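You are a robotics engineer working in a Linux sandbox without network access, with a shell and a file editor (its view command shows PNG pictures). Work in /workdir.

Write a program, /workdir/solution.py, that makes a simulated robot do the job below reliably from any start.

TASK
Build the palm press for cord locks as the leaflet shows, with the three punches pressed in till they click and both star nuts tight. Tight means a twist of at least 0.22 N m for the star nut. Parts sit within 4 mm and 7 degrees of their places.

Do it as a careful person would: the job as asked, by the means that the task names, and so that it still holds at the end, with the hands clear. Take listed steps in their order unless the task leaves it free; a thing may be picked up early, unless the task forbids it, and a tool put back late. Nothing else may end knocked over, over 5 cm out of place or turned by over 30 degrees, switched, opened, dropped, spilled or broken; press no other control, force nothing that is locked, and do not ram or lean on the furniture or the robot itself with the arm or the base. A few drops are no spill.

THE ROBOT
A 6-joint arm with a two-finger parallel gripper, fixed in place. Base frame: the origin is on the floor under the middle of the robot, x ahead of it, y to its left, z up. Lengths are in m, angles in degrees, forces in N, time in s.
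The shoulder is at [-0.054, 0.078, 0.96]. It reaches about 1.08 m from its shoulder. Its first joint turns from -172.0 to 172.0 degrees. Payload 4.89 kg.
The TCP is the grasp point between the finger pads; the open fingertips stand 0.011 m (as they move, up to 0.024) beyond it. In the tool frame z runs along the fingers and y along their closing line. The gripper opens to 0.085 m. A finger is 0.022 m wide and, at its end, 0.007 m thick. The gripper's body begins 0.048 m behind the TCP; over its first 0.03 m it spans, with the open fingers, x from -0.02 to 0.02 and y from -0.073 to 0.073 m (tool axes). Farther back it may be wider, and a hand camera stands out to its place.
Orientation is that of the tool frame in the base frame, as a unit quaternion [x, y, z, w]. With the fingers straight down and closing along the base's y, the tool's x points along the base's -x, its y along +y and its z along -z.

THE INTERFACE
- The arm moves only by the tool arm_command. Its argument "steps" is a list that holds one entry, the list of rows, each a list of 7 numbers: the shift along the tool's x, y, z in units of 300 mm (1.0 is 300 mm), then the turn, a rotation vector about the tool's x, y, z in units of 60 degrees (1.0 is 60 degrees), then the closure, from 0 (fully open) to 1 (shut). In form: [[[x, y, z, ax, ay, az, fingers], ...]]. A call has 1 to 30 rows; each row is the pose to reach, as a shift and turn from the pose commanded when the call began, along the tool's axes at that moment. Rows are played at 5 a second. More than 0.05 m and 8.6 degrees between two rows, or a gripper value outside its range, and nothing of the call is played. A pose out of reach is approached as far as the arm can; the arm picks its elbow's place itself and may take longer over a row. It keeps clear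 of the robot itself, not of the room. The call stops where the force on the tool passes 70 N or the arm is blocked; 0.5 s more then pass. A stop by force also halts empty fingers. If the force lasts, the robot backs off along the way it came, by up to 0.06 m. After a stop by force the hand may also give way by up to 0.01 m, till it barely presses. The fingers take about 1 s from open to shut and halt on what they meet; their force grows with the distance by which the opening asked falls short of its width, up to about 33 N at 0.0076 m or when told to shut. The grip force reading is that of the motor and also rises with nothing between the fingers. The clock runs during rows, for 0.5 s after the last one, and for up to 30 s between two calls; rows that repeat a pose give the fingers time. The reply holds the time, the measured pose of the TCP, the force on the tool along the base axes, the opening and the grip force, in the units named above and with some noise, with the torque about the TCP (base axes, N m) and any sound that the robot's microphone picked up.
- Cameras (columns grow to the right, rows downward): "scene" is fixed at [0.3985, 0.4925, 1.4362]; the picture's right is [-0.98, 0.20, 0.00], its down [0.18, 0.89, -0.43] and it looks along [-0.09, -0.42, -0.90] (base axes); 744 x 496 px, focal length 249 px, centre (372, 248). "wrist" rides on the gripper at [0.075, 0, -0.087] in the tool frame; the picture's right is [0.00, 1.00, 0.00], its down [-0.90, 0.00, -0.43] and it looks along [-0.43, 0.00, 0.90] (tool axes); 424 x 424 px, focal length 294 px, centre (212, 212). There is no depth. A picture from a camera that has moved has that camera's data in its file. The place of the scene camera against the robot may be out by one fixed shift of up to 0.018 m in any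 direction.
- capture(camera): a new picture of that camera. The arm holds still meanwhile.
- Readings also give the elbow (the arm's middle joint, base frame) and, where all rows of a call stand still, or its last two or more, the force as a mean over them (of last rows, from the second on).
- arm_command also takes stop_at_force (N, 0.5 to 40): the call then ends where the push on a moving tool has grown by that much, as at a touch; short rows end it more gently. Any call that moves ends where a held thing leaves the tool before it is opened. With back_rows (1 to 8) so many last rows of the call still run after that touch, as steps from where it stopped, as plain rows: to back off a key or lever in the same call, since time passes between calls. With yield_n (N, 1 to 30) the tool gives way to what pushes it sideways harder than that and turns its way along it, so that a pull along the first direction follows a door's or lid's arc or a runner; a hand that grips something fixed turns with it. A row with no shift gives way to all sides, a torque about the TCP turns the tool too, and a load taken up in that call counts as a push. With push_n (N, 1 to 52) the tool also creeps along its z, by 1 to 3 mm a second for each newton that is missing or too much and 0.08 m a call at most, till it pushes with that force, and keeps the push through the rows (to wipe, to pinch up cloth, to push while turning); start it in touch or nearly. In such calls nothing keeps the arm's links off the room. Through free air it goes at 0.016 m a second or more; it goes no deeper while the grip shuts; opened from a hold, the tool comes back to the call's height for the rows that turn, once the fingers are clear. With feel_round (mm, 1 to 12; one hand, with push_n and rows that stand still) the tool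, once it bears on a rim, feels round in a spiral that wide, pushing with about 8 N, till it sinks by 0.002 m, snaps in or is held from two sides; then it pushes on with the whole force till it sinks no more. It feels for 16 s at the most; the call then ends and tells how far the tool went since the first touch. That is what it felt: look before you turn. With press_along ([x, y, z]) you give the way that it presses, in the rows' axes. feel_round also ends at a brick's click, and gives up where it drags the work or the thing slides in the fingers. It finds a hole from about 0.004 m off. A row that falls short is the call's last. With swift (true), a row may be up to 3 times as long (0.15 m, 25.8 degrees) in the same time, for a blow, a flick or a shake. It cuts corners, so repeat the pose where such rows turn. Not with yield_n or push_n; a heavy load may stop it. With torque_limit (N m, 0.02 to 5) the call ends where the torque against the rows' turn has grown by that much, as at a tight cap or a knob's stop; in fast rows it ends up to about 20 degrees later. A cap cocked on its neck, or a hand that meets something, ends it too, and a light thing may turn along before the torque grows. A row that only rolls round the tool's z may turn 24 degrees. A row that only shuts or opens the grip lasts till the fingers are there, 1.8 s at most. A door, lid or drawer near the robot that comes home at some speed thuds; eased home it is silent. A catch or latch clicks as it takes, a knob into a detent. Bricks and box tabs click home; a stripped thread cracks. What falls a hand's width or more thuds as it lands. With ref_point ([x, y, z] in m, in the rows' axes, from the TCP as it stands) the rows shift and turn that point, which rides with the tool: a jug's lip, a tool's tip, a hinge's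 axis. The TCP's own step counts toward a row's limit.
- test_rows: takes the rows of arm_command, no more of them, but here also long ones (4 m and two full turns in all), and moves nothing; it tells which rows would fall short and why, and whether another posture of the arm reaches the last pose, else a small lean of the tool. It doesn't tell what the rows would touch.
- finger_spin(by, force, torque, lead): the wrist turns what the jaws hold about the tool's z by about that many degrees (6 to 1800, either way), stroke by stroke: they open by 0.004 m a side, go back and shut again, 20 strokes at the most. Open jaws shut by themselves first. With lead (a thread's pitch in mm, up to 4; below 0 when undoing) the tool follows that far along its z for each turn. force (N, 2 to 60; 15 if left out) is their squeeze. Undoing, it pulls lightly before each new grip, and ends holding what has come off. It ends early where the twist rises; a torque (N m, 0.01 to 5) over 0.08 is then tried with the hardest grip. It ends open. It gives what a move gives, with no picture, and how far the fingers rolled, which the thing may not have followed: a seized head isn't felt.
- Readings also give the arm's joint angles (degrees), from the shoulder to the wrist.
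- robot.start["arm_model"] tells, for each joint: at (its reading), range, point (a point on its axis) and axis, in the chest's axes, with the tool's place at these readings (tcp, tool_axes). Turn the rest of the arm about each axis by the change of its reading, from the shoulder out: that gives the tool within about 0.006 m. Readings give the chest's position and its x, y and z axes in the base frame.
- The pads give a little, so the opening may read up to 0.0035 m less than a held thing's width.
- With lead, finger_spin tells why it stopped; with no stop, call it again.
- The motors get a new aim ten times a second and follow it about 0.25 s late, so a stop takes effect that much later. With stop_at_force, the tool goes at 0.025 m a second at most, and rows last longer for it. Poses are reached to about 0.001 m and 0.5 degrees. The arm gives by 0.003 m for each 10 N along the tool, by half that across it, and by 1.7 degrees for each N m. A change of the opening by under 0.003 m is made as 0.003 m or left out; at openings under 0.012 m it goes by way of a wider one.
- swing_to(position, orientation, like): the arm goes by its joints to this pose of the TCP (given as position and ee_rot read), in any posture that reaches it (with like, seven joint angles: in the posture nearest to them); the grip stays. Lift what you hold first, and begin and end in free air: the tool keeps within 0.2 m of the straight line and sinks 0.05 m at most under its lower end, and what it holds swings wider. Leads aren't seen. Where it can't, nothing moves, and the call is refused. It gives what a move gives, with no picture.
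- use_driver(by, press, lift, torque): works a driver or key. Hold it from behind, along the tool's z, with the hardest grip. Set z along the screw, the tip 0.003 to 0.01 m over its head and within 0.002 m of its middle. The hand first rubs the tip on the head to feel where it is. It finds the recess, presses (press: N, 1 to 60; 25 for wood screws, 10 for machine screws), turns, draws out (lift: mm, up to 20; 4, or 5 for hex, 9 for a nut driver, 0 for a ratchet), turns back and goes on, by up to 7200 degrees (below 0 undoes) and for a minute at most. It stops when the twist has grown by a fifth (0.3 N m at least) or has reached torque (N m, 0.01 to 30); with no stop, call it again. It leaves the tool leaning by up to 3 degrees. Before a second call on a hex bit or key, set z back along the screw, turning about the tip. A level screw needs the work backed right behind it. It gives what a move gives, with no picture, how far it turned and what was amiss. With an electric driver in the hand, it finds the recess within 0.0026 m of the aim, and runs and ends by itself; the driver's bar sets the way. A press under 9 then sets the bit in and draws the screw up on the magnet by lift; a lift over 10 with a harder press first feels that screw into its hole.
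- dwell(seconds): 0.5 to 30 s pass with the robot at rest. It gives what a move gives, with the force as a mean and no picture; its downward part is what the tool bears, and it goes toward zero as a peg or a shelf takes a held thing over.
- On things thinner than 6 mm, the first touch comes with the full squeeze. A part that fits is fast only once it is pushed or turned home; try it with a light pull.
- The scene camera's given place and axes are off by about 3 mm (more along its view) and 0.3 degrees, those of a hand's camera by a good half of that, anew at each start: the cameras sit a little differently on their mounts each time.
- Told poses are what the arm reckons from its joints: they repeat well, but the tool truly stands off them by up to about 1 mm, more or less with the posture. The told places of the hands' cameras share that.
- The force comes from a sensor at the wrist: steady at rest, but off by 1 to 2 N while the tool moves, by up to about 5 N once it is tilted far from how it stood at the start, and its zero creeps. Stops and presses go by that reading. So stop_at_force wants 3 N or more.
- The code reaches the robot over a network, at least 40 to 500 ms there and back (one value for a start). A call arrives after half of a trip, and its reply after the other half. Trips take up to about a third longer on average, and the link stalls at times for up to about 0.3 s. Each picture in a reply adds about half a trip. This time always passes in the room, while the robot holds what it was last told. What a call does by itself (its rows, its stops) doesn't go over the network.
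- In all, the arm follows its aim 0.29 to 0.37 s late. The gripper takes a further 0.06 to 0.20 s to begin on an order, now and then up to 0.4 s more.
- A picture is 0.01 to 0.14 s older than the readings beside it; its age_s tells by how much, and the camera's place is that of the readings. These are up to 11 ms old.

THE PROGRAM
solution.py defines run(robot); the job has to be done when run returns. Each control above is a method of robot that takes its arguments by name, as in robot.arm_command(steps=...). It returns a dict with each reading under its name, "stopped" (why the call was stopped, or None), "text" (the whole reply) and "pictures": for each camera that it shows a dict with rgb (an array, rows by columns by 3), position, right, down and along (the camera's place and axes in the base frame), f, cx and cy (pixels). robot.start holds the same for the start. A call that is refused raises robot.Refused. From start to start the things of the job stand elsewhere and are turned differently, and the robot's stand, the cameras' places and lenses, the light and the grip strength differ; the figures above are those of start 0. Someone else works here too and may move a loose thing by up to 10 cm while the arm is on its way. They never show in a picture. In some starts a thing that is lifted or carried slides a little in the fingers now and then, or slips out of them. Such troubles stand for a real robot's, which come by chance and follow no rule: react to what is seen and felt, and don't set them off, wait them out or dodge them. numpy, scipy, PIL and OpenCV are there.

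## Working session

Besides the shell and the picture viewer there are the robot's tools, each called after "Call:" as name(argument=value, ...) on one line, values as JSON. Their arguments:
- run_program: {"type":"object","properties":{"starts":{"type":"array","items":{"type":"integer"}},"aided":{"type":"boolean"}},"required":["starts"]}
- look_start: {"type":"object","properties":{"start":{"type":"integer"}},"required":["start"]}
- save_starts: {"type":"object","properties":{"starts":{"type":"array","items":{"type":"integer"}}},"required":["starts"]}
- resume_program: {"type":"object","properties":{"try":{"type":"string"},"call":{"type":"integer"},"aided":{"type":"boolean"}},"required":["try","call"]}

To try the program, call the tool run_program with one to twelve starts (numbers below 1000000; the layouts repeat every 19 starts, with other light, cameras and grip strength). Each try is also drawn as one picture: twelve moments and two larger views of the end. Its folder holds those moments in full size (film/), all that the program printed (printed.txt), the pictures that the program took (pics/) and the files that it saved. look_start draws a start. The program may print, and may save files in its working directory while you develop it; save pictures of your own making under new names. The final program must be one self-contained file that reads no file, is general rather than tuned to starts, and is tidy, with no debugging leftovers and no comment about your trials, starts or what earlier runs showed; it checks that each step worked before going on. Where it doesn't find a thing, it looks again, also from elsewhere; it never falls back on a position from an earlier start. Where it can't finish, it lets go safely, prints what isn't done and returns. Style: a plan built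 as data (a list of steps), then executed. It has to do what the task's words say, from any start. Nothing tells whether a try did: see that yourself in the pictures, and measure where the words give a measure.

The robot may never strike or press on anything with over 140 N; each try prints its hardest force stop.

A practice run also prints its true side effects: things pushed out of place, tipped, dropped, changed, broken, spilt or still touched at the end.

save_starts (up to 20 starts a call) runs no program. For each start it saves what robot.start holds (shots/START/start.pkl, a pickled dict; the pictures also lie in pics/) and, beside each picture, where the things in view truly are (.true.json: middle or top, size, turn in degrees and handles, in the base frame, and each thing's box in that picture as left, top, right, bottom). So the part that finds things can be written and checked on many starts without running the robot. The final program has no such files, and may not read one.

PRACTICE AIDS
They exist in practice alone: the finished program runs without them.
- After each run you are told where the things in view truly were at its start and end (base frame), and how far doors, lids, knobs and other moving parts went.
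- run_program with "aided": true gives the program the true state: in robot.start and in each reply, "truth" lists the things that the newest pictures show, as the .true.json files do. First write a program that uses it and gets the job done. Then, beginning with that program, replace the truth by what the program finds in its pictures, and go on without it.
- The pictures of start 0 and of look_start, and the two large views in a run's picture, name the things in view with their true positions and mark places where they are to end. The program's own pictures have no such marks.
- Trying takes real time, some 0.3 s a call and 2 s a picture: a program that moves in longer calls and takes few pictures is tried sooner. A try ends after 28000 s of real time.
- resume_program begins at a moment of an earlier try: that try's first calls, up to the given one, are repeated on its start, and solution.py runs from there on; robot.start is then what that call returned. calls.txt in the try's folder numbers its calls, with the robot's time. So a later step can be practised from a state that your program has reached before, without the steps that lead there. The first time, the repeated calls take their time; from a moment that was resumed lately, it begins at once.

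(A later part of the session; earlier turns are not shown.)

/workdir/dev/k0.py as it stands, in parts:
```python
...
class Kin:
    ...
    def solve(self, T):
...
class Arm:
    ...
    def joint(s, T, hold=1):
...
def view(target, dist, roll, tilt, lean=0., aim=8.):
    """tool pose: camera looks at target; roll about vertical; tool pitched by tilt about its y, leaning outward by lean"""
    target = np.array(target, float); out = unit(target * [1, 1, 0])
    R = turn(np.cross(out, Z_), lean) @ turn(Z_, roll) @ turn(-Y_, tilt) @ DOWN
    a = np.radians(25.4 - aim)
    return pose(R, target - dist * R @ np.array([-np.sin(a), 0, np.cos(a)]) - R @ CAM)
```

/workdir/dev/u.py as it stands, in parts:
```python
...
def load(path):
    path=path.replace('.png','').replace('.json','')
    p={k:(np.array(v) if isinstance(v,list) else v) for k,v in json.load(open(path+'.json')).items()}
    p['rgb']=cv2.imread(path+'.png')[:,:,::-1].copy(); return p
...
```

View /workdir/view/a.png

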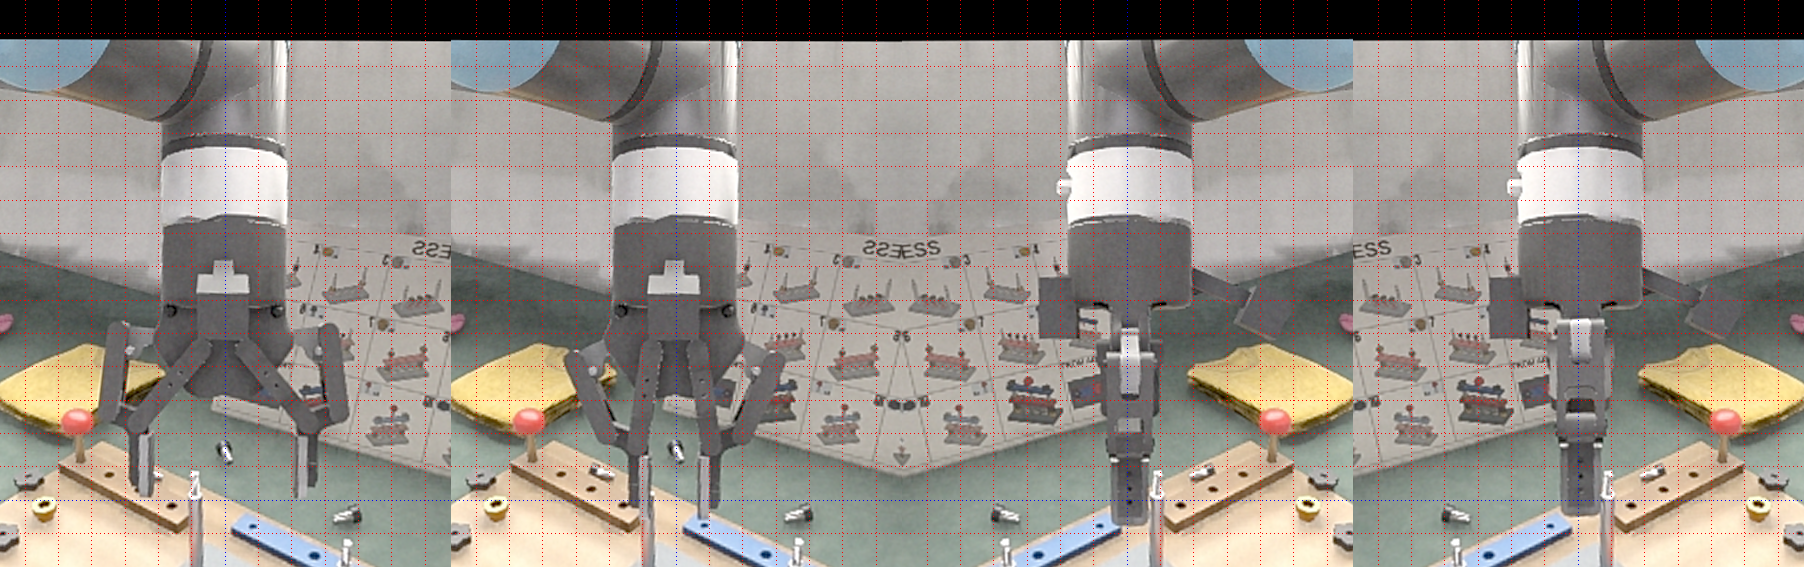

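```bash
cd /workdir; cat dev/k0.py > solution.py; cat >> solution.py <<'E'
def pick_view(a,target,dist,roll,tilt,aim=8.):
    for lean in (0,8,16,24,32):
        T=view(target,dist,roll,tilt,lean,aim)
        if a.kin.solve(T)[1] and T[2,3]>0.935: return T
def run(robot):
    a=Arm(robot); log=[]; rng=np.random.default_rng(int(abs(robot.start['position'][0])*1e4))
    def shot():
        r=robot.capture(camera='wrist'); log.append(dict(reading={k:v for k,v in a.last.items() if k not in('pictures','truth')},pic={k:v for k,v in r['pictures']['wrist'].items() if k!='rgb'},truth=r['truth'])); return r
    a.joint(view([0.68,0.25,0.74],0.62,0,-12)); r=shot()
    if not np.allclose(a.T[:3,3],view([0.68,0.25,0.74],0.62,0,-12)[:3,3],atol=.01): print('short')
    p=r['pictures']['wrist']; im=p['rgb'].astype(float)+1
    m=((im[...,0]/im[...,2]>1.15)&(im[...,0]>im[...,1])&(im[...,0]/im[...,1]<1.5)&(im[...,0]/im[...,2]<2.4)).astype(np.uint8)
    m=cv2.morphologyEx(m,cv2.MORPH_OPEN,np.ones((5,5))); n,lab,st,_=cv2.connectedComponentsWithStats(m); k=1+st[1:,4].argmax()
    v,u=np.nonzero(lab==k); d=p['along']+np.outer((u-212)/p['f'],p['right'])+np.outer((v-212)/p['f'],p['down']); P=p['position']+d*((.749-p['position'][2])/d[:,2:])
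    b=(np.percentile(P,1,axis=0)+np.percentile(P,99,axis=0))/2; print('board',b,np.ptp(P,axis=0))
    b=np.array([np.clip(b[0],.55,.8),np.clip(b[1],.18,.32),.745])
    for dx,dy,roll,tilt in ((-.06,-.33,0,-15),(-.06,-.11,-80,-8),(-.06,.11,80,-8),(-.06,.33,0,-15),(.14,.33,30,-5),(.14,.11,-30,-5),(.14,-.11,30,-5),(.14,-.33,-30,-5)):
        T=pick_view(a,b+[dx,dy,0],.36,roll,tilt)
        if T is None: print('no view',dx,dy); continue
        a.joint(T); shot()
    seen={(t['name'],tuple(t['centre'])):t for l in log for t in l['truth'] if isinstance(t,dict)} if isinstance(log[0]['truth'],list) else {}
    L=sorted(seen.values(),key=lambda t:-(abs(t['tilt'])>5)-rng.random()*1.3)
    L=[t for t in L if t['name'] in('nest cup','stop collar','die spring','guide bush','punch','star nut','push rod','blue bridge','red ram bar')][:7]
    for t in sorted(L,key=lambda t:t['centre'][1]):
        for k in range(30):
            T=pick_view(a,t['centre'],.27+.003*k,rng.uniform(-100,100),rng.uniform(-25,5),aim=rng.uniform(-4,8))
            if T is not None and T[2,3]<1.02 and T[0,3]<b[0]+.25: a.joint(T); shot(); break
    a.joint(view(b+[0,0,.03],.33,0,5)); shot()
    pickle.dump(log,open('log.pkl','wb')); print(len(log),len(seen),sorted({k[0] for k in seen}))
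E
```

```text
(no output)
```

Call:
run_program(starts=[19,20], aided=true)

```text
start 19: the program crashed; ended at 0 s after 0 calls; force stops 0; side effects: none; picture: runs/006_start19/film.png
truly, at the start (base frame, m): red ram bar middle [0.58, 0.3, 0.755], turned -90.0 degrees; blue bridge middle [0.82, 0.417, 0.754], turned -71.0 degrees; nest cup middle [0.66, 0.607, 0.76], turned 12.0 degrees; nest cup middle [0.583, 0.647, 0.76], turned 75.0 degrees; nest cup middle [0.888, 0.286, 0.751], turned 10.0 degrees; stop collar middle [0.674, 0.54, 0.754], turned 89.0 degrees; die spring middle [0.799, 0.642, 0.767], turned -166.0 degrees; guide bush middle [0.499, 0.01, 0.75], turned -74.0 degrees; stop collar middle [0.692, 0.467, 0.754], turned -159.0 degrees; die spring middle [0.564, 0.498, 0.767], turned -40.0 degrees; guide bush middle [0.715, -0.002, 0.759], turned -164.0 degrees; push rod middle [0.648, 0.008, 0.792], turned -10.0 degrees; punch middle [0.804, 0.042, 0.758], turned -8.0 degrees; punch middle [0.839, 0.273, 0.749], turned -6.0 degrees; punch middle [0.845, 0.089, 0.749], turned 131.0 degrees; star nut middle [0.567, 0.442, 0.757], turned -135.0 degrees
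truly, at the end (base frame, m): red ram bar middle [0.58, 0.3, 0.755], turned -90.0 degrees; blue bridge middle [0.82, 0.417, 0.754], turned -71.0 degrees; nest cup middle [0.66, 0.607, 0.76], turned 12.0 degrees; nest cup middle [0.583, 0.647, 0.76], turned 75.0 degrees; nest cup middle [0.888, 0.286, 0.751], turned 10.0 degrees; stop collar middle [0.674, 0.54, 0.754], turned 89.0 degrees; die spring middle [0.799, 0.642, 0.767], turned -166.0 degrees; guide bush middle [0.499, 0.01, 0.75], turned -74.0 degrees; stop collar middle [0.692, 0.467, 0.754], turned -159.0 degrees; die spring middle [0.564, 0.498, 0.767], turned -40.0 degrees; guide bush middle [0.715, -0.002, 0.759], turned -164.0 degrees; push rod middle [0.648, 0.008, 0.792], turned -10.0 degrees; punch middle [0.804, 0.042, 0.758], turned -8.0 degrees; punch middle [0.839, 0.273, 0.749], turned -6.0 degrees; punch middle [0.845, 0.089, 0.749], turned 131.0 degrees; star nut middle [0.567, 0.442, 0.757], turned -135.0 degrees
Traceback (most recent call last):
  File "solution.py", line 91, in run
    a.joint(view([0.68,0.25,0.74],0.62,0,-12)); r=shot()
    ~~~~~~~^^^^^^^^^^^^^^^^^^^^^^^^^^^^^^^^^^^
  File "solution.py", line 69, in joint
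    q0, _ = s.kin.solve(s.T); q1, ok = s.kin.solve(T); assert ok, np.degrees(q1)
                                                              ^^
AssertionError: [ 9.6862202  47.38852682  0.         35.55474222 87.99529168  9.4784354 ]

start 20: the program crashed; ended at 0 s after 0 calls; force stops 0; side effects: none; picture: runs/006_start20/film.png
truly, at the start (base frame, m): red ram bar middle [0.68, 0.3, 0.755], turned -90.0 degrees; blue bridge middle [0.941, 0.087, 0.752], turned -124.0 degrees; nest cup middle [0.67, 0.663, 0.755], turned 120.0 degrees; nest cup middle [0.826, 0.48, 0.76], turned -36.0 degrees; nest cup middle [0.995, 0.25, 0.751], turned 25.0 degrees; stop collar middle [0.742, 0.633, 0.754], turned -10.0 degrees; die spring middle [0.76, 0.546, 0.767], turned -69.0 degrees; guide bush middle [0.802, 0.163, 0.759], turned 144.0 degrees; stop collar middle [0.684, 0.571, 0.754], turned -54.0 degrees; die spring middle [0.872, 0.629, 0.767], turned 126.0 degrees; guide bush middle [0.759, -0.044, 0.759], turned -24.0 degrees; push rod middle [0.76, 0.017, 0.792], turned -104.0 degrees; punch middle [0.906, 0.341, 0.758], turned -5.0 degrees; punch middle [0.961, 0.339, 0.749], turned -153.0 degrees; punch middle [0.85, 0.03, 0.765], turned -90.0 degrees; star nut middle [0.674, 0.005, 0.757], turned -165.0 degrees
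truly, at the end (base frame, m): red ram bar middle [0.68, 0.3, 0.755], turned -90.0 degrees; blue bridge middle [0.941, 0.087, 0.752], turned -124.0 degrees; nest cup middle [0.67, 0.663, 0.755], turned 120.0 degrees; nest cup middle [0.826, 0.48, 0.76], turned -36.0 degrees; nest cup middle [0.995, 0.25, 0.751], turned 25.0 degrees; stop collar middle [0.742, 0.633, 0.754], turned -10.0 degrees; die spring middle [0.76, 0.546, 0.767], turned -69.0 degrees; guide bush middle [0.802, 0.163, 0.759], turned 144.0 degrees; stop collar middle [0.684, 0.571, 0.754], turned -54.0 degrees; die spring middle [0.872, 0.629, 0.767], turned 126.0 degrees; guide bush middle [0.759, -0.044, 0.759], turned -24.0 degrees; push rod middle [0.76, 0.017, 0.792], turned -104.0 degrees; punch middle [0.906, 0.341, 0.758], turned -5.0 degrees; punch middle [0.961, 0.339, 0.749], turned -153.0 degrees; punch middle [0.85, 0.03, 0.765], turned -90.0 degrees; star nut middle [0.674, 0.005, 0.757], turned -165.0 degrees
Traceback (most recent call last):
  File "solution.py", line 91, in run
    a.joint(view([0.68,0.25,0.74],0.62,0,-12)); r=shot()
    ~~~~~~~^^^^^^^^^^^^^^^^^^^^^^^^^^^^^^^^^^^
  File "solution.py", line 69, in joint
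    q0, _ = s.kin.solve(s.T); q1, ok = s.kin.solve(T); assert ok, np.degrees(q1)
                                                              ^^
AssertionError: [ 9.70616045 47.38175033  0.         35.54864956 87.99120258  9.49796386]
```

```bash
cd /workdir; ls runs
```

```text
002_start1
003_start10
004_start10
005_start10
006_start19
006_start20
```

```bash
cd /workdir; sed -i 's/view(\[0.68,0.25,0.74\],0.62,0,-12)/view([0.68,0.25,0.74],0.62,0,4)/g' solution.py; python3 - <<'E'
import sys; sys.path.insert(0,'dev')
from k0 import *
k=Kin(pickle.load(open(f'shots/0/start.pkl','rb'))); T=view([0.68,0.25,0.74],0.62,0,4); print(T,k.solve(T))
E
```

```text
[[-0.99756405  0.          0.06975647  0.53466251]
 [ 0.          1.          0.          0.25      ]
 [-0.06975647  0.         -0.99756405  1.23569827]
 [ 0.          0.          0.          1.        ]] (array([0.24013544, 0.05192454, 1.29709841, 1.41683911, 1.58738756,
       0.23957263]), np.True_)
```

Call:
run_program(starts=[19,20], aided=true)

```text
start 19: the program ran to its end; ended at 50 s after 34 calls; force stops 0; side effects: none; picture: runs/007_start19/film.png
truly, at the start (base frame, m): red ram bar middle [0.58, 0.3, 0.755], turned -90.0 degrees; blue bridge middle [0.82, 0.417, 0.754], turned -71.0 degrees; nest cup middle [0.66, 0.607, 0.76], turned 12.0 degrees; nest cup middle [0.583, 0.647, 0.76], turned 75.0 degrees; nest cup middle [0.888, 0.286, 0.751], turned 10.0 degrees; stop collar middle [0.674, 0.54, 0.754], turned 89.0 degrees; die spring middle [0.799, 0.642, 0.767], turned -166.0 degrees; guide bush middle [0.499, 0.01, 0.75], turned -74.0 degrees; stop collar middle [0.692, 0.467, 0.754], turned -159.0 degrees; die spring middle [0.564, 0.498, 0.767], turned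 -40.0 degrees; guide bush middle [0.715, -0.002, 0.759], turned -164.0 degrees; push rod middle [0.648, 0.008, 0.792], turned -10.0 degrees; punch middle [0.804, 0.042, 0.758], turned -8.0 degrees; punch middle [0.839, 0.273, 0.749], turned -6.0 degrees; punch middle [0.845, 0.089, 0.749], turned 131.0 degrees; star nut middle [0.567, 0.442, 0.757], turned -135.0 degrees
truly, at the end (base frame, m): red ram bar middle [0.58, 0.3, 0.755], turned -90.0 degrees; blue bridge middle [0.82, 0.417, 0.754], turned -71.0 degrees; nest cup middle [0.66, 0.607, 0.76], turned 12.0 degrees; nest cup middle [0.583, 0.647, 0.76], turned 75.0 degrees; nest cup middle [0.888, 0.286, 0.751], turned 10.0 degrees; stop collar middle [0.674, 0.54, 0.754], turned 89.0 degrees; die spring middle [0.799, 0.642, 0.767], turned -166.0 degrees; guide bush middle [0.499, 0.01, 0.75], turned -74.0 degrees; stop collar middle [0.692, 0.467, 0.754], turned -159.0 degrees; die spring middle [0.564, 0.498, 0.767], turned -40.0 degrees; guide bush middle [0.715, -0.002, 0.759], turned -164.0 degrees; push rod middle [0.648, 0.008, 0.792], turned -10.0 degrees; punch middle [0.804, 0.042, 0.758], turned -8.0 degrees; punch middle [0.839, 0.273, 0.749], turned -6.0 degrees; punch middle [0.845, 0.089, 0.749], turned 131.0 degrees; star nut middle [0.567, 0.442, 0.757], turned -135.0 degrees
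board [0.67972166 0.29971    0.749     ] [2.74920974e-01 7.01624791e-01 2.22044605e-16]
17 16 ['blue bridge', 'die spring', 'guide bush', 'nest cup', 'punch', 'push rod', 'red ram bar', 'star nut', 'stop collar']

start 20: the program ran to its end; ended at 52 s after 34 calls; force stops 0; side effects: none; picture: runs/007_start20/film.png
truly, at the start (base frame, m): red ram bar middle [0.68, 0.3, 0.755], turned -90.0 degrees; blue bridge middle [0.941, 0.087, 0.752], turned -124.0 degrees; nest cup middle [0.67, 0.663, 0.755], turned 120.0 degrees; nest cup middle [0.826, 0.48, 0.76], turned -36.0 degrees; nest cup middle [0.995, 0.25, 0.751], turned 25.0 degrees; stop collar middle [0.742, 0.633, 0.754], turned -10.0 degrees; die spring middle [0.76, 0.546, 0.767], turned -69.0 degrees; guide bush middle [0.802, 0.163, 0.759], turned 144.0 degrees; stop collar middle [0.684, 0.571, 0.754], turned -54.0 degrees; die spring middle [0.872, 0.629, 0.767], turned 126.0 degrees; guide bush middle [0.759, -0.044, 0.759], turned -24.0 degrees; push rod middle [0.76, 0.017, 0.792], turned -104.0 degrees; punch middle [0.906, 0.341, 0.758], turned -5.0 degrees; punch middle [0.961, 0.339, 0.749], turned -153.0 degrees; punch middle [0.85, 0.03, 0.765], turned -90.0 degrees; star nut middle [0.674, 0.005, 0.757], turned -165.0 degrees
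truly, at the end (base frame, m): red ram bar middle [0.68, 0.3, 0.755], turned -90.0 degrees; blue bridge middle [0.941, 0.087, 0.752], turned -124.0 degrees; nest cup middle [0.67, 0.663, 0.755], turned 120.0 degrees; nest cup middle [0.826, 0.48, 0.76], turned -36.0 degrees; nest cup middle [0.995, 0.25, 0.751], turned 25.0 degrees; stop collar middle [0.742, 0.633, 0.754], turned -10.0 degrees; die spring middle [0.76, 0.546, 0.767], turned -69.0 degrees; guide bush middle [0.802, 0.163, 0.759], turned 144.0 degrees; stop collar middle [0.684, 0.571, 0.754], turned -54.0 degrees; die spring middle [0.872, 0.629, 0.767], turned 126.0 degrees; guide bush middle [0.759, -0.044, 0.759], turned -24.0 degrees; push rod middle [0.76, 0.017, 0.792], turned -104.0 degrees; punch middle [0.906, 0.341, 0.758], turned -5.0 degrees; punch middle [0.961, 0.339, 0.749], turned -153.0 degrees; punch middle [0.85, 0.03, 0.765], turned -90.0 degrees; star nut middle [0.674, 0.005, 0.757], turned -165.0 degrees
board [0.77651984 0.29832315 0.749     ] [0.27884034 0.7072169  0.        ]
17 16 ['blue bridge', 'die spring', 'guide bush', 'nest cup', 'punch', 'push rod', 'red ram bar', 'star nut', 'stop collar']
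```

```bash
cd /workdir; ls runs
```

```text
002_start1
003_start10
004_start10
005_start10
006_start19
006_start20
007_start19
007_start20
```

Call:
run_program(starts=[21,22,23,24,25,26,27,28,29], aided=true)

```text
start 21: the program ran to its end; ended at 52 s after 34 calls; force stops 0; side effects: none; picture: runs/008_start21/film.png
truly, at the start (base frame, m): red ram bar middle [0.5, 0.357, 0.755], turned 89.0 degrees; blue bridge middle [0.767, 0.328, 0.755], turned 65.0 degrees; nest cup middle [0.588, 0.44, 0.76], turned 5.0 degrees; nest cup middle [0.607, 0.644, 0.76], turned 125.0 degrees; stop collar middle [0.563, 0.549, 0.754], turned 61.0 degrees; die spring middle [0.715, 0.625, 0.767], turned -1.0 degrees; guide bush middle [0.552, 0.075, 0.759], turned 121.0 degrees; stop collar middle [0.763, 0.629, 0.754], turned -123.0 degrees; die spring middle [0.608, 0.598, 0.767], turned -91.0 degrees; guide bush middle [0.446, 0.043, 0.75], turned 106.0 degrees; push rod middle [0.629, 0.13, 0.792], turned 147.0 degrees; punch middle [0.741, 0.149, 0.758], turned 26.0 degrees; punch middle [0.803, 0.191, 0.749], turned 147.0 degrees; punch middle [0.747, 0.1, 0.758], turned -130.0 degrees; star nut middle [0.525, 0.182, 0.757], turned 75.0 degrees; star nut middle [0.626, -0.04, 0.757], turned 171.0 degrees
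truly, at the end (base frame, m): red ram bar middle [0.5, 0.357, 0.755], turned 89.0 degrees; blue bridge middle [0.767, 0.328, 0.755], turned 65.0 degrees; nest cup middle [0.588, 0.44, 0.76], turned 5.0 degrees; nest cup middle [0.607, 0.644, 0.76], turned 125.0 degrees; nest cup middle [0.712, 0.538, 0.76], turned -136.0 degrees; stop collar middle [0.563, 0.549, 0.754], turned 61.0 degrees; die spring middle [0.715, 0.625, 0.767], turned -1.0 degrees; guide bush middle [0.552, 0.075, 0.759], turned 121.0 degrees; die spring middle [0.608, 0.598, 0.767], turned -91.0 degrees; guide bush middle [0.446, 0.043, 0.75], turned 106.0 degrees; push rod middle [0.629, 0.13, 0.792], turned 147.0 degrees; punch middle [0.741, 0.149, 0.758], turned 26.0 degrees; punch middle [0.803, 0.191, 0.749], turned 147.0 degrees; punch middle [0.747, 0.1, 0.758], turned -130.0 degrees; star nut middle [0.525, 0.182, 0.757], turned 75.0 degrees; star nut middle [0.626, -0.04, 0.757], turned 171.0 degrees
board [0.62759222 0.3009438  0.749     ] [2.69322565e-01 7.01273912e-01 2.22044605e-16]
17 17 ['blue bridge', 'die spring', 'guide bush', 'nest cup', 'punch', 'push rod', 'red ram bar', 'star nut', 'stop collar']

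start 22: the program ran to its end; ended at 60 s after 34 calls; force stops 0; side effects: none; picture: runs/008_start22/film.png
truly, at the start (base frame, m): red ram bar middle [0.63, 0.2, 0.755], turned -90.0 degrees; blue bridge middle [0.83, 0.2, 0.755], turned -90.0 degrees; nest cup middle [0.605, 0.391, 0.76], turned -157.0 degrees; nest cup middle [0.762, 0.474, 0.76], turned -73.0 degrees; nest cup middle [0.826, 0.438, 0.76], turned -156.0 degrees; stop collar middle [0.685, 0.519, 0.754], turned 83.0 degrees; die spring middle [0.616, 0.33, 0.767], turned 58.0 degrees; guide bush middle [0.75, -0.013, 0.759], turned 40.0 degrees; stop collar middle [0.845, 0.521, 0.754], turned 153.0 degrees; die spring middle [0.602, 0.521, 0.767], turned 34.0 degrees; guide bush middle [0.767, -0.141, 0.759], turned -164.0 degrees; push rod middle [0.661, -0.13, 0.792], turned 177.0 degrees; punch middle [0.879, 0.246, 0.749], turned 42.0 degrees; punch middle [0.916, -0.001, 0.749], turned 93.0 degrees; punch middle [0.91, -0.02, 0.749], turned -161.0 degrees; star nut middle [0.584, 0.026, 0.752], turned -44.0 degrees
truly, at the end (base frame, m): red ram bar middle [0.63, 0.2, 0.755], turned -90.0 degrees; blue bridge middle [0.83, 0.2, 0.755], turned -90.0 degrees; nest cup middle [0.605, 0.391, 0.76], turned -157.0 degrees; nest cup middle [0.762, 0.474, 0.76], turned -73.0 degrees; nest cup middle [0.826, 0.438, 0.76], turned -156.0 degrees; stop collar middle [0.685, 0.519, 0.754], turned 83.0 degrees; die spring middle [0.616, 0.33, 0.767], turned 58.0 degrees; guide bush middle [0.75, -0.013, 0.759], turned 40.0 degrees; stop collar middle [0.845, 0.521, 0.754], turned 153.0 degrees; die spring middle [0.602, 0.521, 0.767], turned 34.0 degrees;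 guide bush middle [0.767, -0.141, 0.759], turned -164.0 degrees; push rod middle [0.661, -0.13, 0.792], turned 177.0 degrees; punch middle [0.879, 0.246, 0.749], turned 42.0 degrees; punch middle [0.916, -0.001, 0.749], turned 93.0 degrees; punch middle [0.91, -0.02, 0.749], turned -161.0 degrees; star nut middle [0.584, 0.026, 0.752], turned -44.0 degrees
board [0.72701172 0.20229815 0.749     ] [2.72058061e-01 7.09692925e-01 2.22044605e-16]
17 16 ['blue bridge', 'die spring', 'guide bush', 'nest cup', 'punch', 'push rod', 'red ram bar', 'star nut', 'stop collar']

start 23: the program ran to its end; ended at 56 s after 35 calls; force stops 0; side effects: none; picture: runs/008_start23/film.png
truly, at the start (base frame, m): red ram bar middle [0.53, 0.25, 0.755], turned -90.0 degrees; blue bridge middle [0.77, 0.277, 0.753], turned 87.0 degrees; nest cup middle [0.576, 0.395, 0.76], turned -104.0 degrees; nest cup middle [0.677, 0.611, 0.756], turned 116.0 degrees; nest cup middle [0.837, 0.201, 0.751], turned -108.0 degrees; die spring middle [0.635, 0.476, 0.767], turned 136.0 degrees; guide bush middle [0.54, -0.083, 0.759], turned 10.0 degrees; stop collar middle [0.621, 0.532, 0.754], turned -56.0 degrees; die spring middle [0.475, 0.433, 0.752], turned 87.0 degrees; guide bush middle [0.567, 0.028, 0.759], turned 2.0 degrees; push rod middle [0.614, -0.09, 0.792], turned 100.0 degrees; punch middle [0.74, 0.146, 0.758], turned -157.0 degrees; punch middle [0.704, 0.259, 0.758], turned 19.0 degrees; punch middle [0.795, 0.072, 0.749], turned -57.0 degrees; star nut middle [0.578, 0.085, 0.757], turned -74.0 degrees; star nut middle [0.511, -0.005, 0.757], turned 96.0 degrees
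truly, at the end (base frame, m): red ram bar middle [0.53, 0.25, 0.755], turned -90.0 degrees; blue bridge middle [0.77, 0.277, 0.753], turned 87.0 degrees; nest cup middle [0.576, 0.395, 0.76], turned -104.0 degrees; nest cup middle [0.677, 0.611, 0.756], turned 116.0 degrees; nest cup middle [0.837, 0.201, 0.751], turned -108.0 degrees; die spring middle [0.635, 0.476, 0.767], turned 136.0 degrees; guide bush middle [0.54, -0.083, 0.759], turned 10.0 degrees; stop collar middle [0.621, 0.532, 0.754], turned -56.0 degrees; die spring middle [0.475, 0.433, 0.752], turned 87.0 degrees; guide bush middle [0.567, 0.028, 0.759], turned 2.0 degrees; push rod middle [0.614, -0.09, 0.792], turned 100.0 degrees; punch middle [0.74, 0.146, 0.758], turned -157.0 degrees; punch middle [0.704, 0.259, 0.758], turned 19.0 degrees; punch middle [0.795, 0.072, 0.749], turned -57.0 degrees; star nut middle [0.578, 0.085, 0.757], turned -74.0 degrees; star nut middle [0.511, -0.005, 0.757], turned 96.0 degrees
board [0.62694175 0.24952061 0.749     ] [2.72063903e-01 7.12983259e-01 2.22044605e-16]
17 17 ['blue bridge', 'die spring', 'guide bush', 'nest cup', 'punch', 'push rod', 'red ram bar', 'star nut', 'stop collar']

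start 24: the program ran to its end; ended at 59 s after 35 calls; force stops 0; side effects: none; picture: runs/008_start24/film.png
truly, at the start (base frame, m): red ram bar middle [0.58, 0.25, 0.755], turned -90.0 degrees; blue bridge middle [0.846, 0.344, 0.753], turned 139.0 degrees; nest cup middle [0.772, 0.58, 0.76], turned 36.0 degrees; nest cup middle [0.627, 0.612, 0.755], turned -67.0 degrees; nest cup middle [0.805, 0.516, 0.76], turned 45.0 degrees; stop collar middle [0.667, 0.418, 0.754], turned 180.0 degrees; die spring middle [0.584, 0.387, 0.767], turned -75.0 degrees; guide bush middle [0.584, 0.081, 0.759], turned -148.0 degrees; stop collar middle [0.706, 0.577, 0.754], turned -132.0 degrees; die spring middle [0.73, 0.423, 0.767], turned 63.0 degrees; guide bush middle [0.686, 0.094, 0.759], turned 175.0 degrees; push rod middle [0.75, -0.07, 0.792], turned -90.0 degrees; punch middle [0.882, 0.158, 0.749], turned 18.0 degrees; punch middle [0.764, 0.169, 0.758], turned 7.0 degrees; punch middle [0.853, 0.036, 0.749], turned 120.0 degrees; star nut middle [0.644, -0.111, 0.752], turned -113.0 degrees
truly, at the end (base frame, m): red ram bar middle [0.58, 0.25, 0.755], turned -90.0 degrees; blue bridge middle [0.846, 0.344, 0.753], turned 139.0 degrees; nest cup middle [0.772, 0.58, 0.76], turned 36.0 degrees; nest cup middle [0.627, 0.612, 0.755], turned -67.0 degrees; nest cup middle [0.805, 0.516, 0.76], turned 45.0 degrees; stop collar middle [0.667, 0.418, 0.754], turned 180.0 degrees; die spring middle [0.584, 0.387, 0.767], turned -75.0 degrees; guide bush middle [0.584, 0.081, 0.759], turned -148.0 degrees; stop collar middle [0.706, 0.577, 0.754], turned -132.0 degrees; die spring middle [0.73, 0.423, 0.767], turned 63.0 degrees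; guide bush middle [0.686, 0.094, 0.759], turned 175.0 degrees; push rod middle [0.75, -0.07, 0.792], turned -90.0 degrees; punch middle [0.882, 0.158, 0.749], turned 18.0 degrees; punch middle [0.764, 0.169, 0.758], turned 7.0 degrees; punch middle [0.853, 0.036, 0.749], turned 120.0 degrees; star nut middle [0.644, -0.111, 0.752], turned -113.0 degrees
board [0.67601701 0.24865057 0.749     ] [2.73201801e-01 7.04781786e-01 2.22044605e-16]
17 16 ['blue bridge', 'die spring', 'guide bush', 'nest cup', 'punch', 'push rod', 'red ram bar', 'star nut', 'stop collar']

start 25: the program ran to its end; ended at 49 s after 34 calls; force stops 0; side effects: none; picture: runs/008_start25/film.png
truly, at the start (base frame, m): red ram bar middle [0.539, 0.336, 0.754], turned 106.0 degrees; blue bridge middle [0.863, 0.198, 0.746], turned 93.0 degrees; nest cup middle [0.595, 0.596, 0.76], turned 98.0 degrees; nest cup middle [0.651, 0.482, 0.76], turned -4.0 degrees; nest cup middle [0.84, 0.505, 0.751], turned -159.0 degrees; stop collar middle [0.547, 0.562, 0.754], turned 58.0 degrees; die spring middle [0.715, 0.62, 0.767], turned 123.0 degrees; guide bush middle [0.583, -0.012, 0.759], turned 26.0 degrees; stop collar middle [0.729, 0.537, 0.754], turned 87.0 degrees; die spring middle [0.649, 0.554, 0.767], turned -55.0 degrees; guide bush middle [0.546, 0.042, 0.759], turned -106.0 degrees; push rod middle [0.604, 0.046, 0.792], turned 69.0 degrees; punch middle [0.839, 0.399, 0.749], turned -68.0 degrees; punch middle [0.835, 0.014, 0.749], turned -177.0 degrees; punch middle [0.804, -0.012, 0.758], turned -4.0 degrees; star nut middle [0.691, 0.059, 0.757], turned 52.0 degrees
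truly, at the end (base frame, m): red ram bar middle [0.539, 0.336, 0.754], turned 106.0 degrees; blue bridge middle [0.863, 0.198, 0.746], turned 93.0 degrees; nest cup middle [0.595, 0.596, 0.76], turned 98.0 degrees; nest cup middle [0.651, 0.482, 0.76], turned -4.0 degrees; nest cup middle [0.84, 0.505, 0.751], turned -159.0 degrees; stop collar middle [0.547, 0.562, 0.754], turned 58.0 degrees; die spring middle [0.715, 0.62, 0.767], turned 123.0 degrees; guide bush middle [0.583, -0.012, 0.759], turned 26.0 degrees; stop collar middle [0.729, 0.537, 0.754], turned 87.0 degrees; die spring middle [0.649, 0.554, 0.767], turned -55.0 degrees; guide bush middle [0.546, 0.042, 0.759], turned -106.0 degrees; push rod middle [0.604, 0.046, 0.792], turned 69.0 degrees; punch middle [0.839, 0.399, 0.749], turned -68.0 degrees; punch middle [0.835, 0.014, 0.749], turned -177.0 degrees; punch middle [0.804, -0.012, 0.758], turned -4.0 degrees; star nut middle [0.691, 0.059, 0.757], turned 52.0 degrees
board [0.67917239 0.29982118 0.749     ] [2.73154204e-01 7.02039297e-01 2.22044605e-16]
17 17 ['blue bridge', 'die spring', 'guide bush', 'nest cup', 'punch', 'push rod', 'red ram bar', 'star nut', 'stop collar']

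start 26: the program ran to its end; ended at 61 s after 34 calls; force stops 0; side effects: none; picture: runs/008_start26/film.png
truly, at the start (base frame, m): red ram bar middle [0.601, 0.193, 0.755], turned 69.0 degrees; blue bridge middle [0.921, 0.227, 0.751], turned 139.0 degrees; nest cup middle [0.695, 0.418, 0.76], turned 93.0 degrees; nest cup middle [0.712, 0.5, 0.76], turned 144.0 degrees; nest cup middle [0.82, 0.438, 0.76], turned 161.0 degrees; stop collar middle [0.623, 0.357, 0.754], turned -46.0 degrees; die spring middle [0.639, 0.547, 0.767], turned 92.0 degrees; guide bush middle [0.678, -0.188, 0.75], turned -48.0 degrees; stop collar middle [0.616, 0.45, 0.754], turned -147.0 degrees; die spring middle [0.761, 0.378, 0.767], turned -170.0 degrees; guide bush middle [0.718, 0.042, 0.759], turned 89.0 degrees; push rod middle [0.686, -0.087, 0.792], turned -155.0 degrees; punch middle [0.841, -0.02, 0.758], turned -55.0 degrees; punch middle [0.905, 0.083, 0.749], turned 96.0 degrees; punch middle [0.903, 0.13, 0.749], turned 107.0 degrees; star nut middle [0.584, 0.042, 0.752], turned -164.0 degrees
truly, at the end (base frame, m): red ram bar middle [0.601, 0.193, 0.755], turned 69.0 degrees; blue bridge middle [0.921, 0.227, 0.751], turned 139.0 degrees; nest cup middle [0.695, 0.418, 0.76], turned 93.0 degrees; nest cup middle [0.712, 0.5, 0.76], turned 144.0 degrees; nest cup middle [0.82, 0.438, 0.76], turned 161.0 degrees; stop collar middle [0.623, 0.357, 0.754], turned -46.0 degrees; die spring middle [0.639, 0.547, 0.767], turned 92.0 degrees; guide bush middle [0.678, -0.188, 0.75], turned -48.0 degrees; stop collar middle [0.616, 0.45, 0.754], turned -147.0 degrees; die spring middle [0.761, 0.378, 0.767], turned -170.0 degrees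; guide bush middle [0.718, 0.042, 0.759], turned 89.0 degrees; push rod middle [0.686, -0.087, 0.792], turned -155.0 degrees; punch middle [0.841, -0.02, 0.758], turned -55.0 degrees; punch middle [0.905, 0.083, 0.749], turned 96.0 degrees; punch middle [0.903, 0.13, 0.749], turned 107.0 degrees; star nut middle [0.584, 0.042, 0.752], turned -164.0 degrees
board [0.73172443 0.19647606 0.749     ] [2.75747814e-01 7.10440070e-01 2.22044605e-16]
17 17 ['blue bridge', 'die spring', 'guide bush', 'nest cup', 'punch', 'push rod', 'red ram bar', 'star nut', 'stop collar']

start 27: the program ran to its end; ended at 51 s after 34 calls; force stops 0; side effects: none; picture: runs/008_start27/film.png
truly, at the start (base frame, m): red ram bar middle [0.569, 0.272, 0.755], turned -69.0 degrees; blue bridge middle [0.8, 0.118, 0.755], turned -83.0 degrees; nest cup middle [0.657, 0.579, 0.76], turned 87.0 degrees; nest cup middle [0.67, 0.495, 0.76], turned 57.0 degrees; nest cup middle [0.917, 0.484, 0.751], turned -114.0 degrees; stop collar middle [0.54, 0.623, 0.752], turned -78.0 degrees; die spring middle [0.608, 0.437, 0.767], turned -156.0 degrees; guide bush middle [0.587, 0.128, 0.759], turned -103.0 degrees; stop collar middle [0.74, 0.636, 0.754], turned -16.0 degrees; die spring middle [0.637, 0.627, 0.767], turned -12.0 degrees; guide bush middle [0.658, 0.123, 0.759], turned -124.0 degrees; push rod middle [0.75, -0.02, 0.792], turned -90.0 degrees; punch middle [0.777, 0.253, 0.758], turned 41.0 degrees; punch middle [0.877, 0.31, 0.749], turned 18.0 degrees; punch middle [0.748, 0.173, 0.758], turned 118.0 degrees; star nut middle [0.585, 0.011, 0.757], turned -174.0 degrees
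truly, at the end (base frame, m): red ram bar middle [0.569, 0.272, 0.755], turned -69.0 degrees; blue bridge middle [0.8, 0.118, 0.755], turned -83.0 degrees; nest cup middle [0.657, 0.579, 0.76], turned 87.0 degrees; nest cup middle [0.67, 0.495, 0.76], turned 57.0 degrees; nest cup middle [0.917, 0.484, 0.751], turned -114.0 degrees; stop collar middle [0.54, 0.623, 0.752], turned -78.0 degrees; die spring middle [0.608, 0.437, 0.767], turned -156.0 degrees; guide bush middle [0.587, 0.128, 0.759], turned -103.0 degrees; stop collar middle [0.74, 0.636, 0.754], turned -16.0 degrees; die spring middle [0.637, 0.627, 0.767], turned -12.0 degrees; guide bush middle [0.658, 0.123, 0.759], turned -124.0 degrees; punch middle [0.777, 0.253, 0.758], turned 41.0 degrees; punch middle [0.877, 0.31, 0.749], turned 18.0 degrees; punch middle [0.748, 0.173, 0.758], turned 118.0 degrees; star nut middle [0.585, 0.011, 0.757], turned -174.0 degrees; star nut middle [0.669, -0.004, 0.757], turned -91.0 degrees
board [0.67481197 0.29314321 0.749     ] [2.69950337e-01 7.00232573e-01 2.22044605e-16]
17 16 ['blue bridge', 'die spring', 'guide bush', 'nest cup', 'punch', 'push rod', 'red ram bar', 'star nut', 'stop collar']

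start 28: the program ran to its end; ended at 44 s after 34 calls; force stops 0; side effects: none; picture: runs/008_start28/film.png
truly, at the start (base frame, m): red ram bar middle [0.485, 0.338, 0.752], turned 88.0 degrees; blue bridge middle [0.748, 0.271, 0.755], turned 76.0 degrees; nest cup middle [0.469, 0.494, 0.754], turned 90.0 degrees; nest cup middle [0.594, 0.462, 0.76], turned 102.0 degrees; nest cup middle [0.81, 0.419, 0.751], turned -165.0 degrees; stop collar middle [0.601, 0.536, 0.754], turned -95.0 degrees; die spring middle [0.595, 0.382, 0.767], turned 38.0 degrees; guide bush middle [0.649, 0.073, 0.759], turned -117.0 degrees; stop collar middle [0.491, 0.59, 0.753], turned 126.0 degrees; die spring middle [0.65, 0.421, 0.767], turned -111.0 degrees; guide bush middle [0.61, -0.124, 0.753], turned -177.0 degrees; push rod middle [0.489, -0.048, 0.783], turned 11.0 degrees; punch middle [0.769, 0.134, 0.754], turned 9.0 degrees; punch middle [0.722, 0.135, 0.758], turned -174.0 degrees; punch middle [0.758, 0.003, 0.757], turned -24.0 degrees; star nut middle [0.5, 0.034, 0.757], turned 107.0 degrees
truly, at the end (base frame, m): red ram bar middle [0.485, 0.338, 0.752], turned 88.0 degrees; blue bridge middle [0.748, 0.271, 0.755], turned 76.0 degrees; nest cup middle [0.469, 0.494, 0.754], turned 90.0 degrees; nest cup middle [0.594, 0.462, 0.76], turned 102.0 degrees; nest cup middle [0.81, 0.419, 0.751], turned -165.0 degrees; stop collar middle [0.601, 0.536, 0.754], turned -95.0 degrees; die spring middle [0.595, 0.382, 0.767], turned 38.0 degrees; guide bush middle [0.649, 0.073, 0.759], turned -117.0 degrees; stop collar middle [0.491, 0.59, 0.753], turned 126.0 degrees; die spring middle [0.65, 0.421, 0.767], turned -111.0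 degrees; guide bush middle [0.61, -0.124, 0.753], turned -177.0 degrees; push rod middle [0.489, -0.048, 0.783], turned 11.0 degrees; punch middle [0.769, 0.134, 0.754], turned 9.0 degrees; punch middle [0.722, 0.135, 0.758], turned -174.0 degrees; punch middle [0.758, 0.003, 0.757], turned -24.0 degrees; star nut middle [0.5, 0.034, 0.757], turned 107.0 degrees
board [0.62973521 0.25112115 0.749     ] [2.73814429e-01 7.05801492e-01 2.22044605e-16]
17 16 ['blue bridge', 'die spring', 'guide bush', 'nest cup', 'punch', 'push rod', 'red ram bar', 'star nut', 'stop collar']

start 29: the program ran to its end; ended at 62 s after 34 calls; force stops 0; side effects: none; picture: runs/008_start29/film.png
truly, at the start (base frame, m): red ram bar middle [0.525, 0.17, 0.755], turned 103.0 degrees; blue bridge middle [0.73, 0.25, 0.755], turned -90.0 degrees; nest cup middle [0.496, 0.414, 0.76], turned -111.0 degrees; nest cup middle [0.754, 0.629, 0.754], turned 176.0 degrees; nest cup middle [0.83, 0.404, 0.751], turned -134.0 degrees; stop collar middle [0.511, 0.464, 0.754], turned 25.0 degrees; die spring middle [0.528, 0.596, 0.767], turned 41.0 degrees; guide bush middle [0.482, -0.006, 0.752], turned -13.0 degrees; stop collar middle [0.666, 0.397, 0.754], turned 8.0 degrees; die spring middle [0.678, 0.509, 0.767], turned 89.0 degrees; guide bush middle [0.613, -0.037, 0.759], turned -106.0 degrees; push rod middle [0.7, -0.07, 0.792], turned -90.0 degrees; punch middle [0.839, 0.056, 0.749], turned 33.0 degrees; punch middle [0.737, 0.014, 0.758], turned 107.0 degrees; punch middle [0.82, 0.242, 0.749], turned -93.0 degrees; star nut middle [0.64, -0.098, 0.757], turned -72.0 degrees
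truly, at the end (base frame, m): red ram bar middle [0.525, 0.17, 0.755], turned 103.0 degrees; blue bridge middle [0.73, 0.25, 0.755], turned -90.0 degrees; nest cup middle [0.496, 0.414, 0.76], turned -111.0 degrees; nest cup middle [0.754, 0.629, 0.754], turned 176.0 degrees; nest cup middle [0.83, 0.404, 0.751], turned -134.0 degrees; stop collar middle [0.511, 0.464, 0.754], turned 25.0 degrees; die spring middle [0.528, 0.596, 0.767], turned 41.0 degrees; guide bush middle [0.482, -0.006, 0.752], turned -13.0 degrees; stop collar middle [0.666, 0.397, 0.754], turned 8.0 degrees; die spring middle [0.678, 0.509, 0.767], turned 89.0 degrees; guide bush middle [0.613, -0.037, 0.759], turned -106.0 degrees; push rod middle [0.7, -0.07, 0.792], turned -90.0 degrees; punch middle [0.839, 0.056, 0.749], turned 33.0 degrees; punch middle [0.737, 0.014, 0.758], turned 107.0 degrees; punch middle [0.82, 0.242, 0.749], turned -93.0 degrees; star nut middle [0.64, -0.098, 0.757], turned -72.0 degrees
board [0.62655484 0.25442832 0.749     ] [2.70456949e-01 6.99064818e-01 2.22044605e-16]
17 16 ['blue bridge', 'die spring', 'guide bush', 'nest cup', 'punch', 'push rod', 'red ram bar', 'star nut', 'stop collar']
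```

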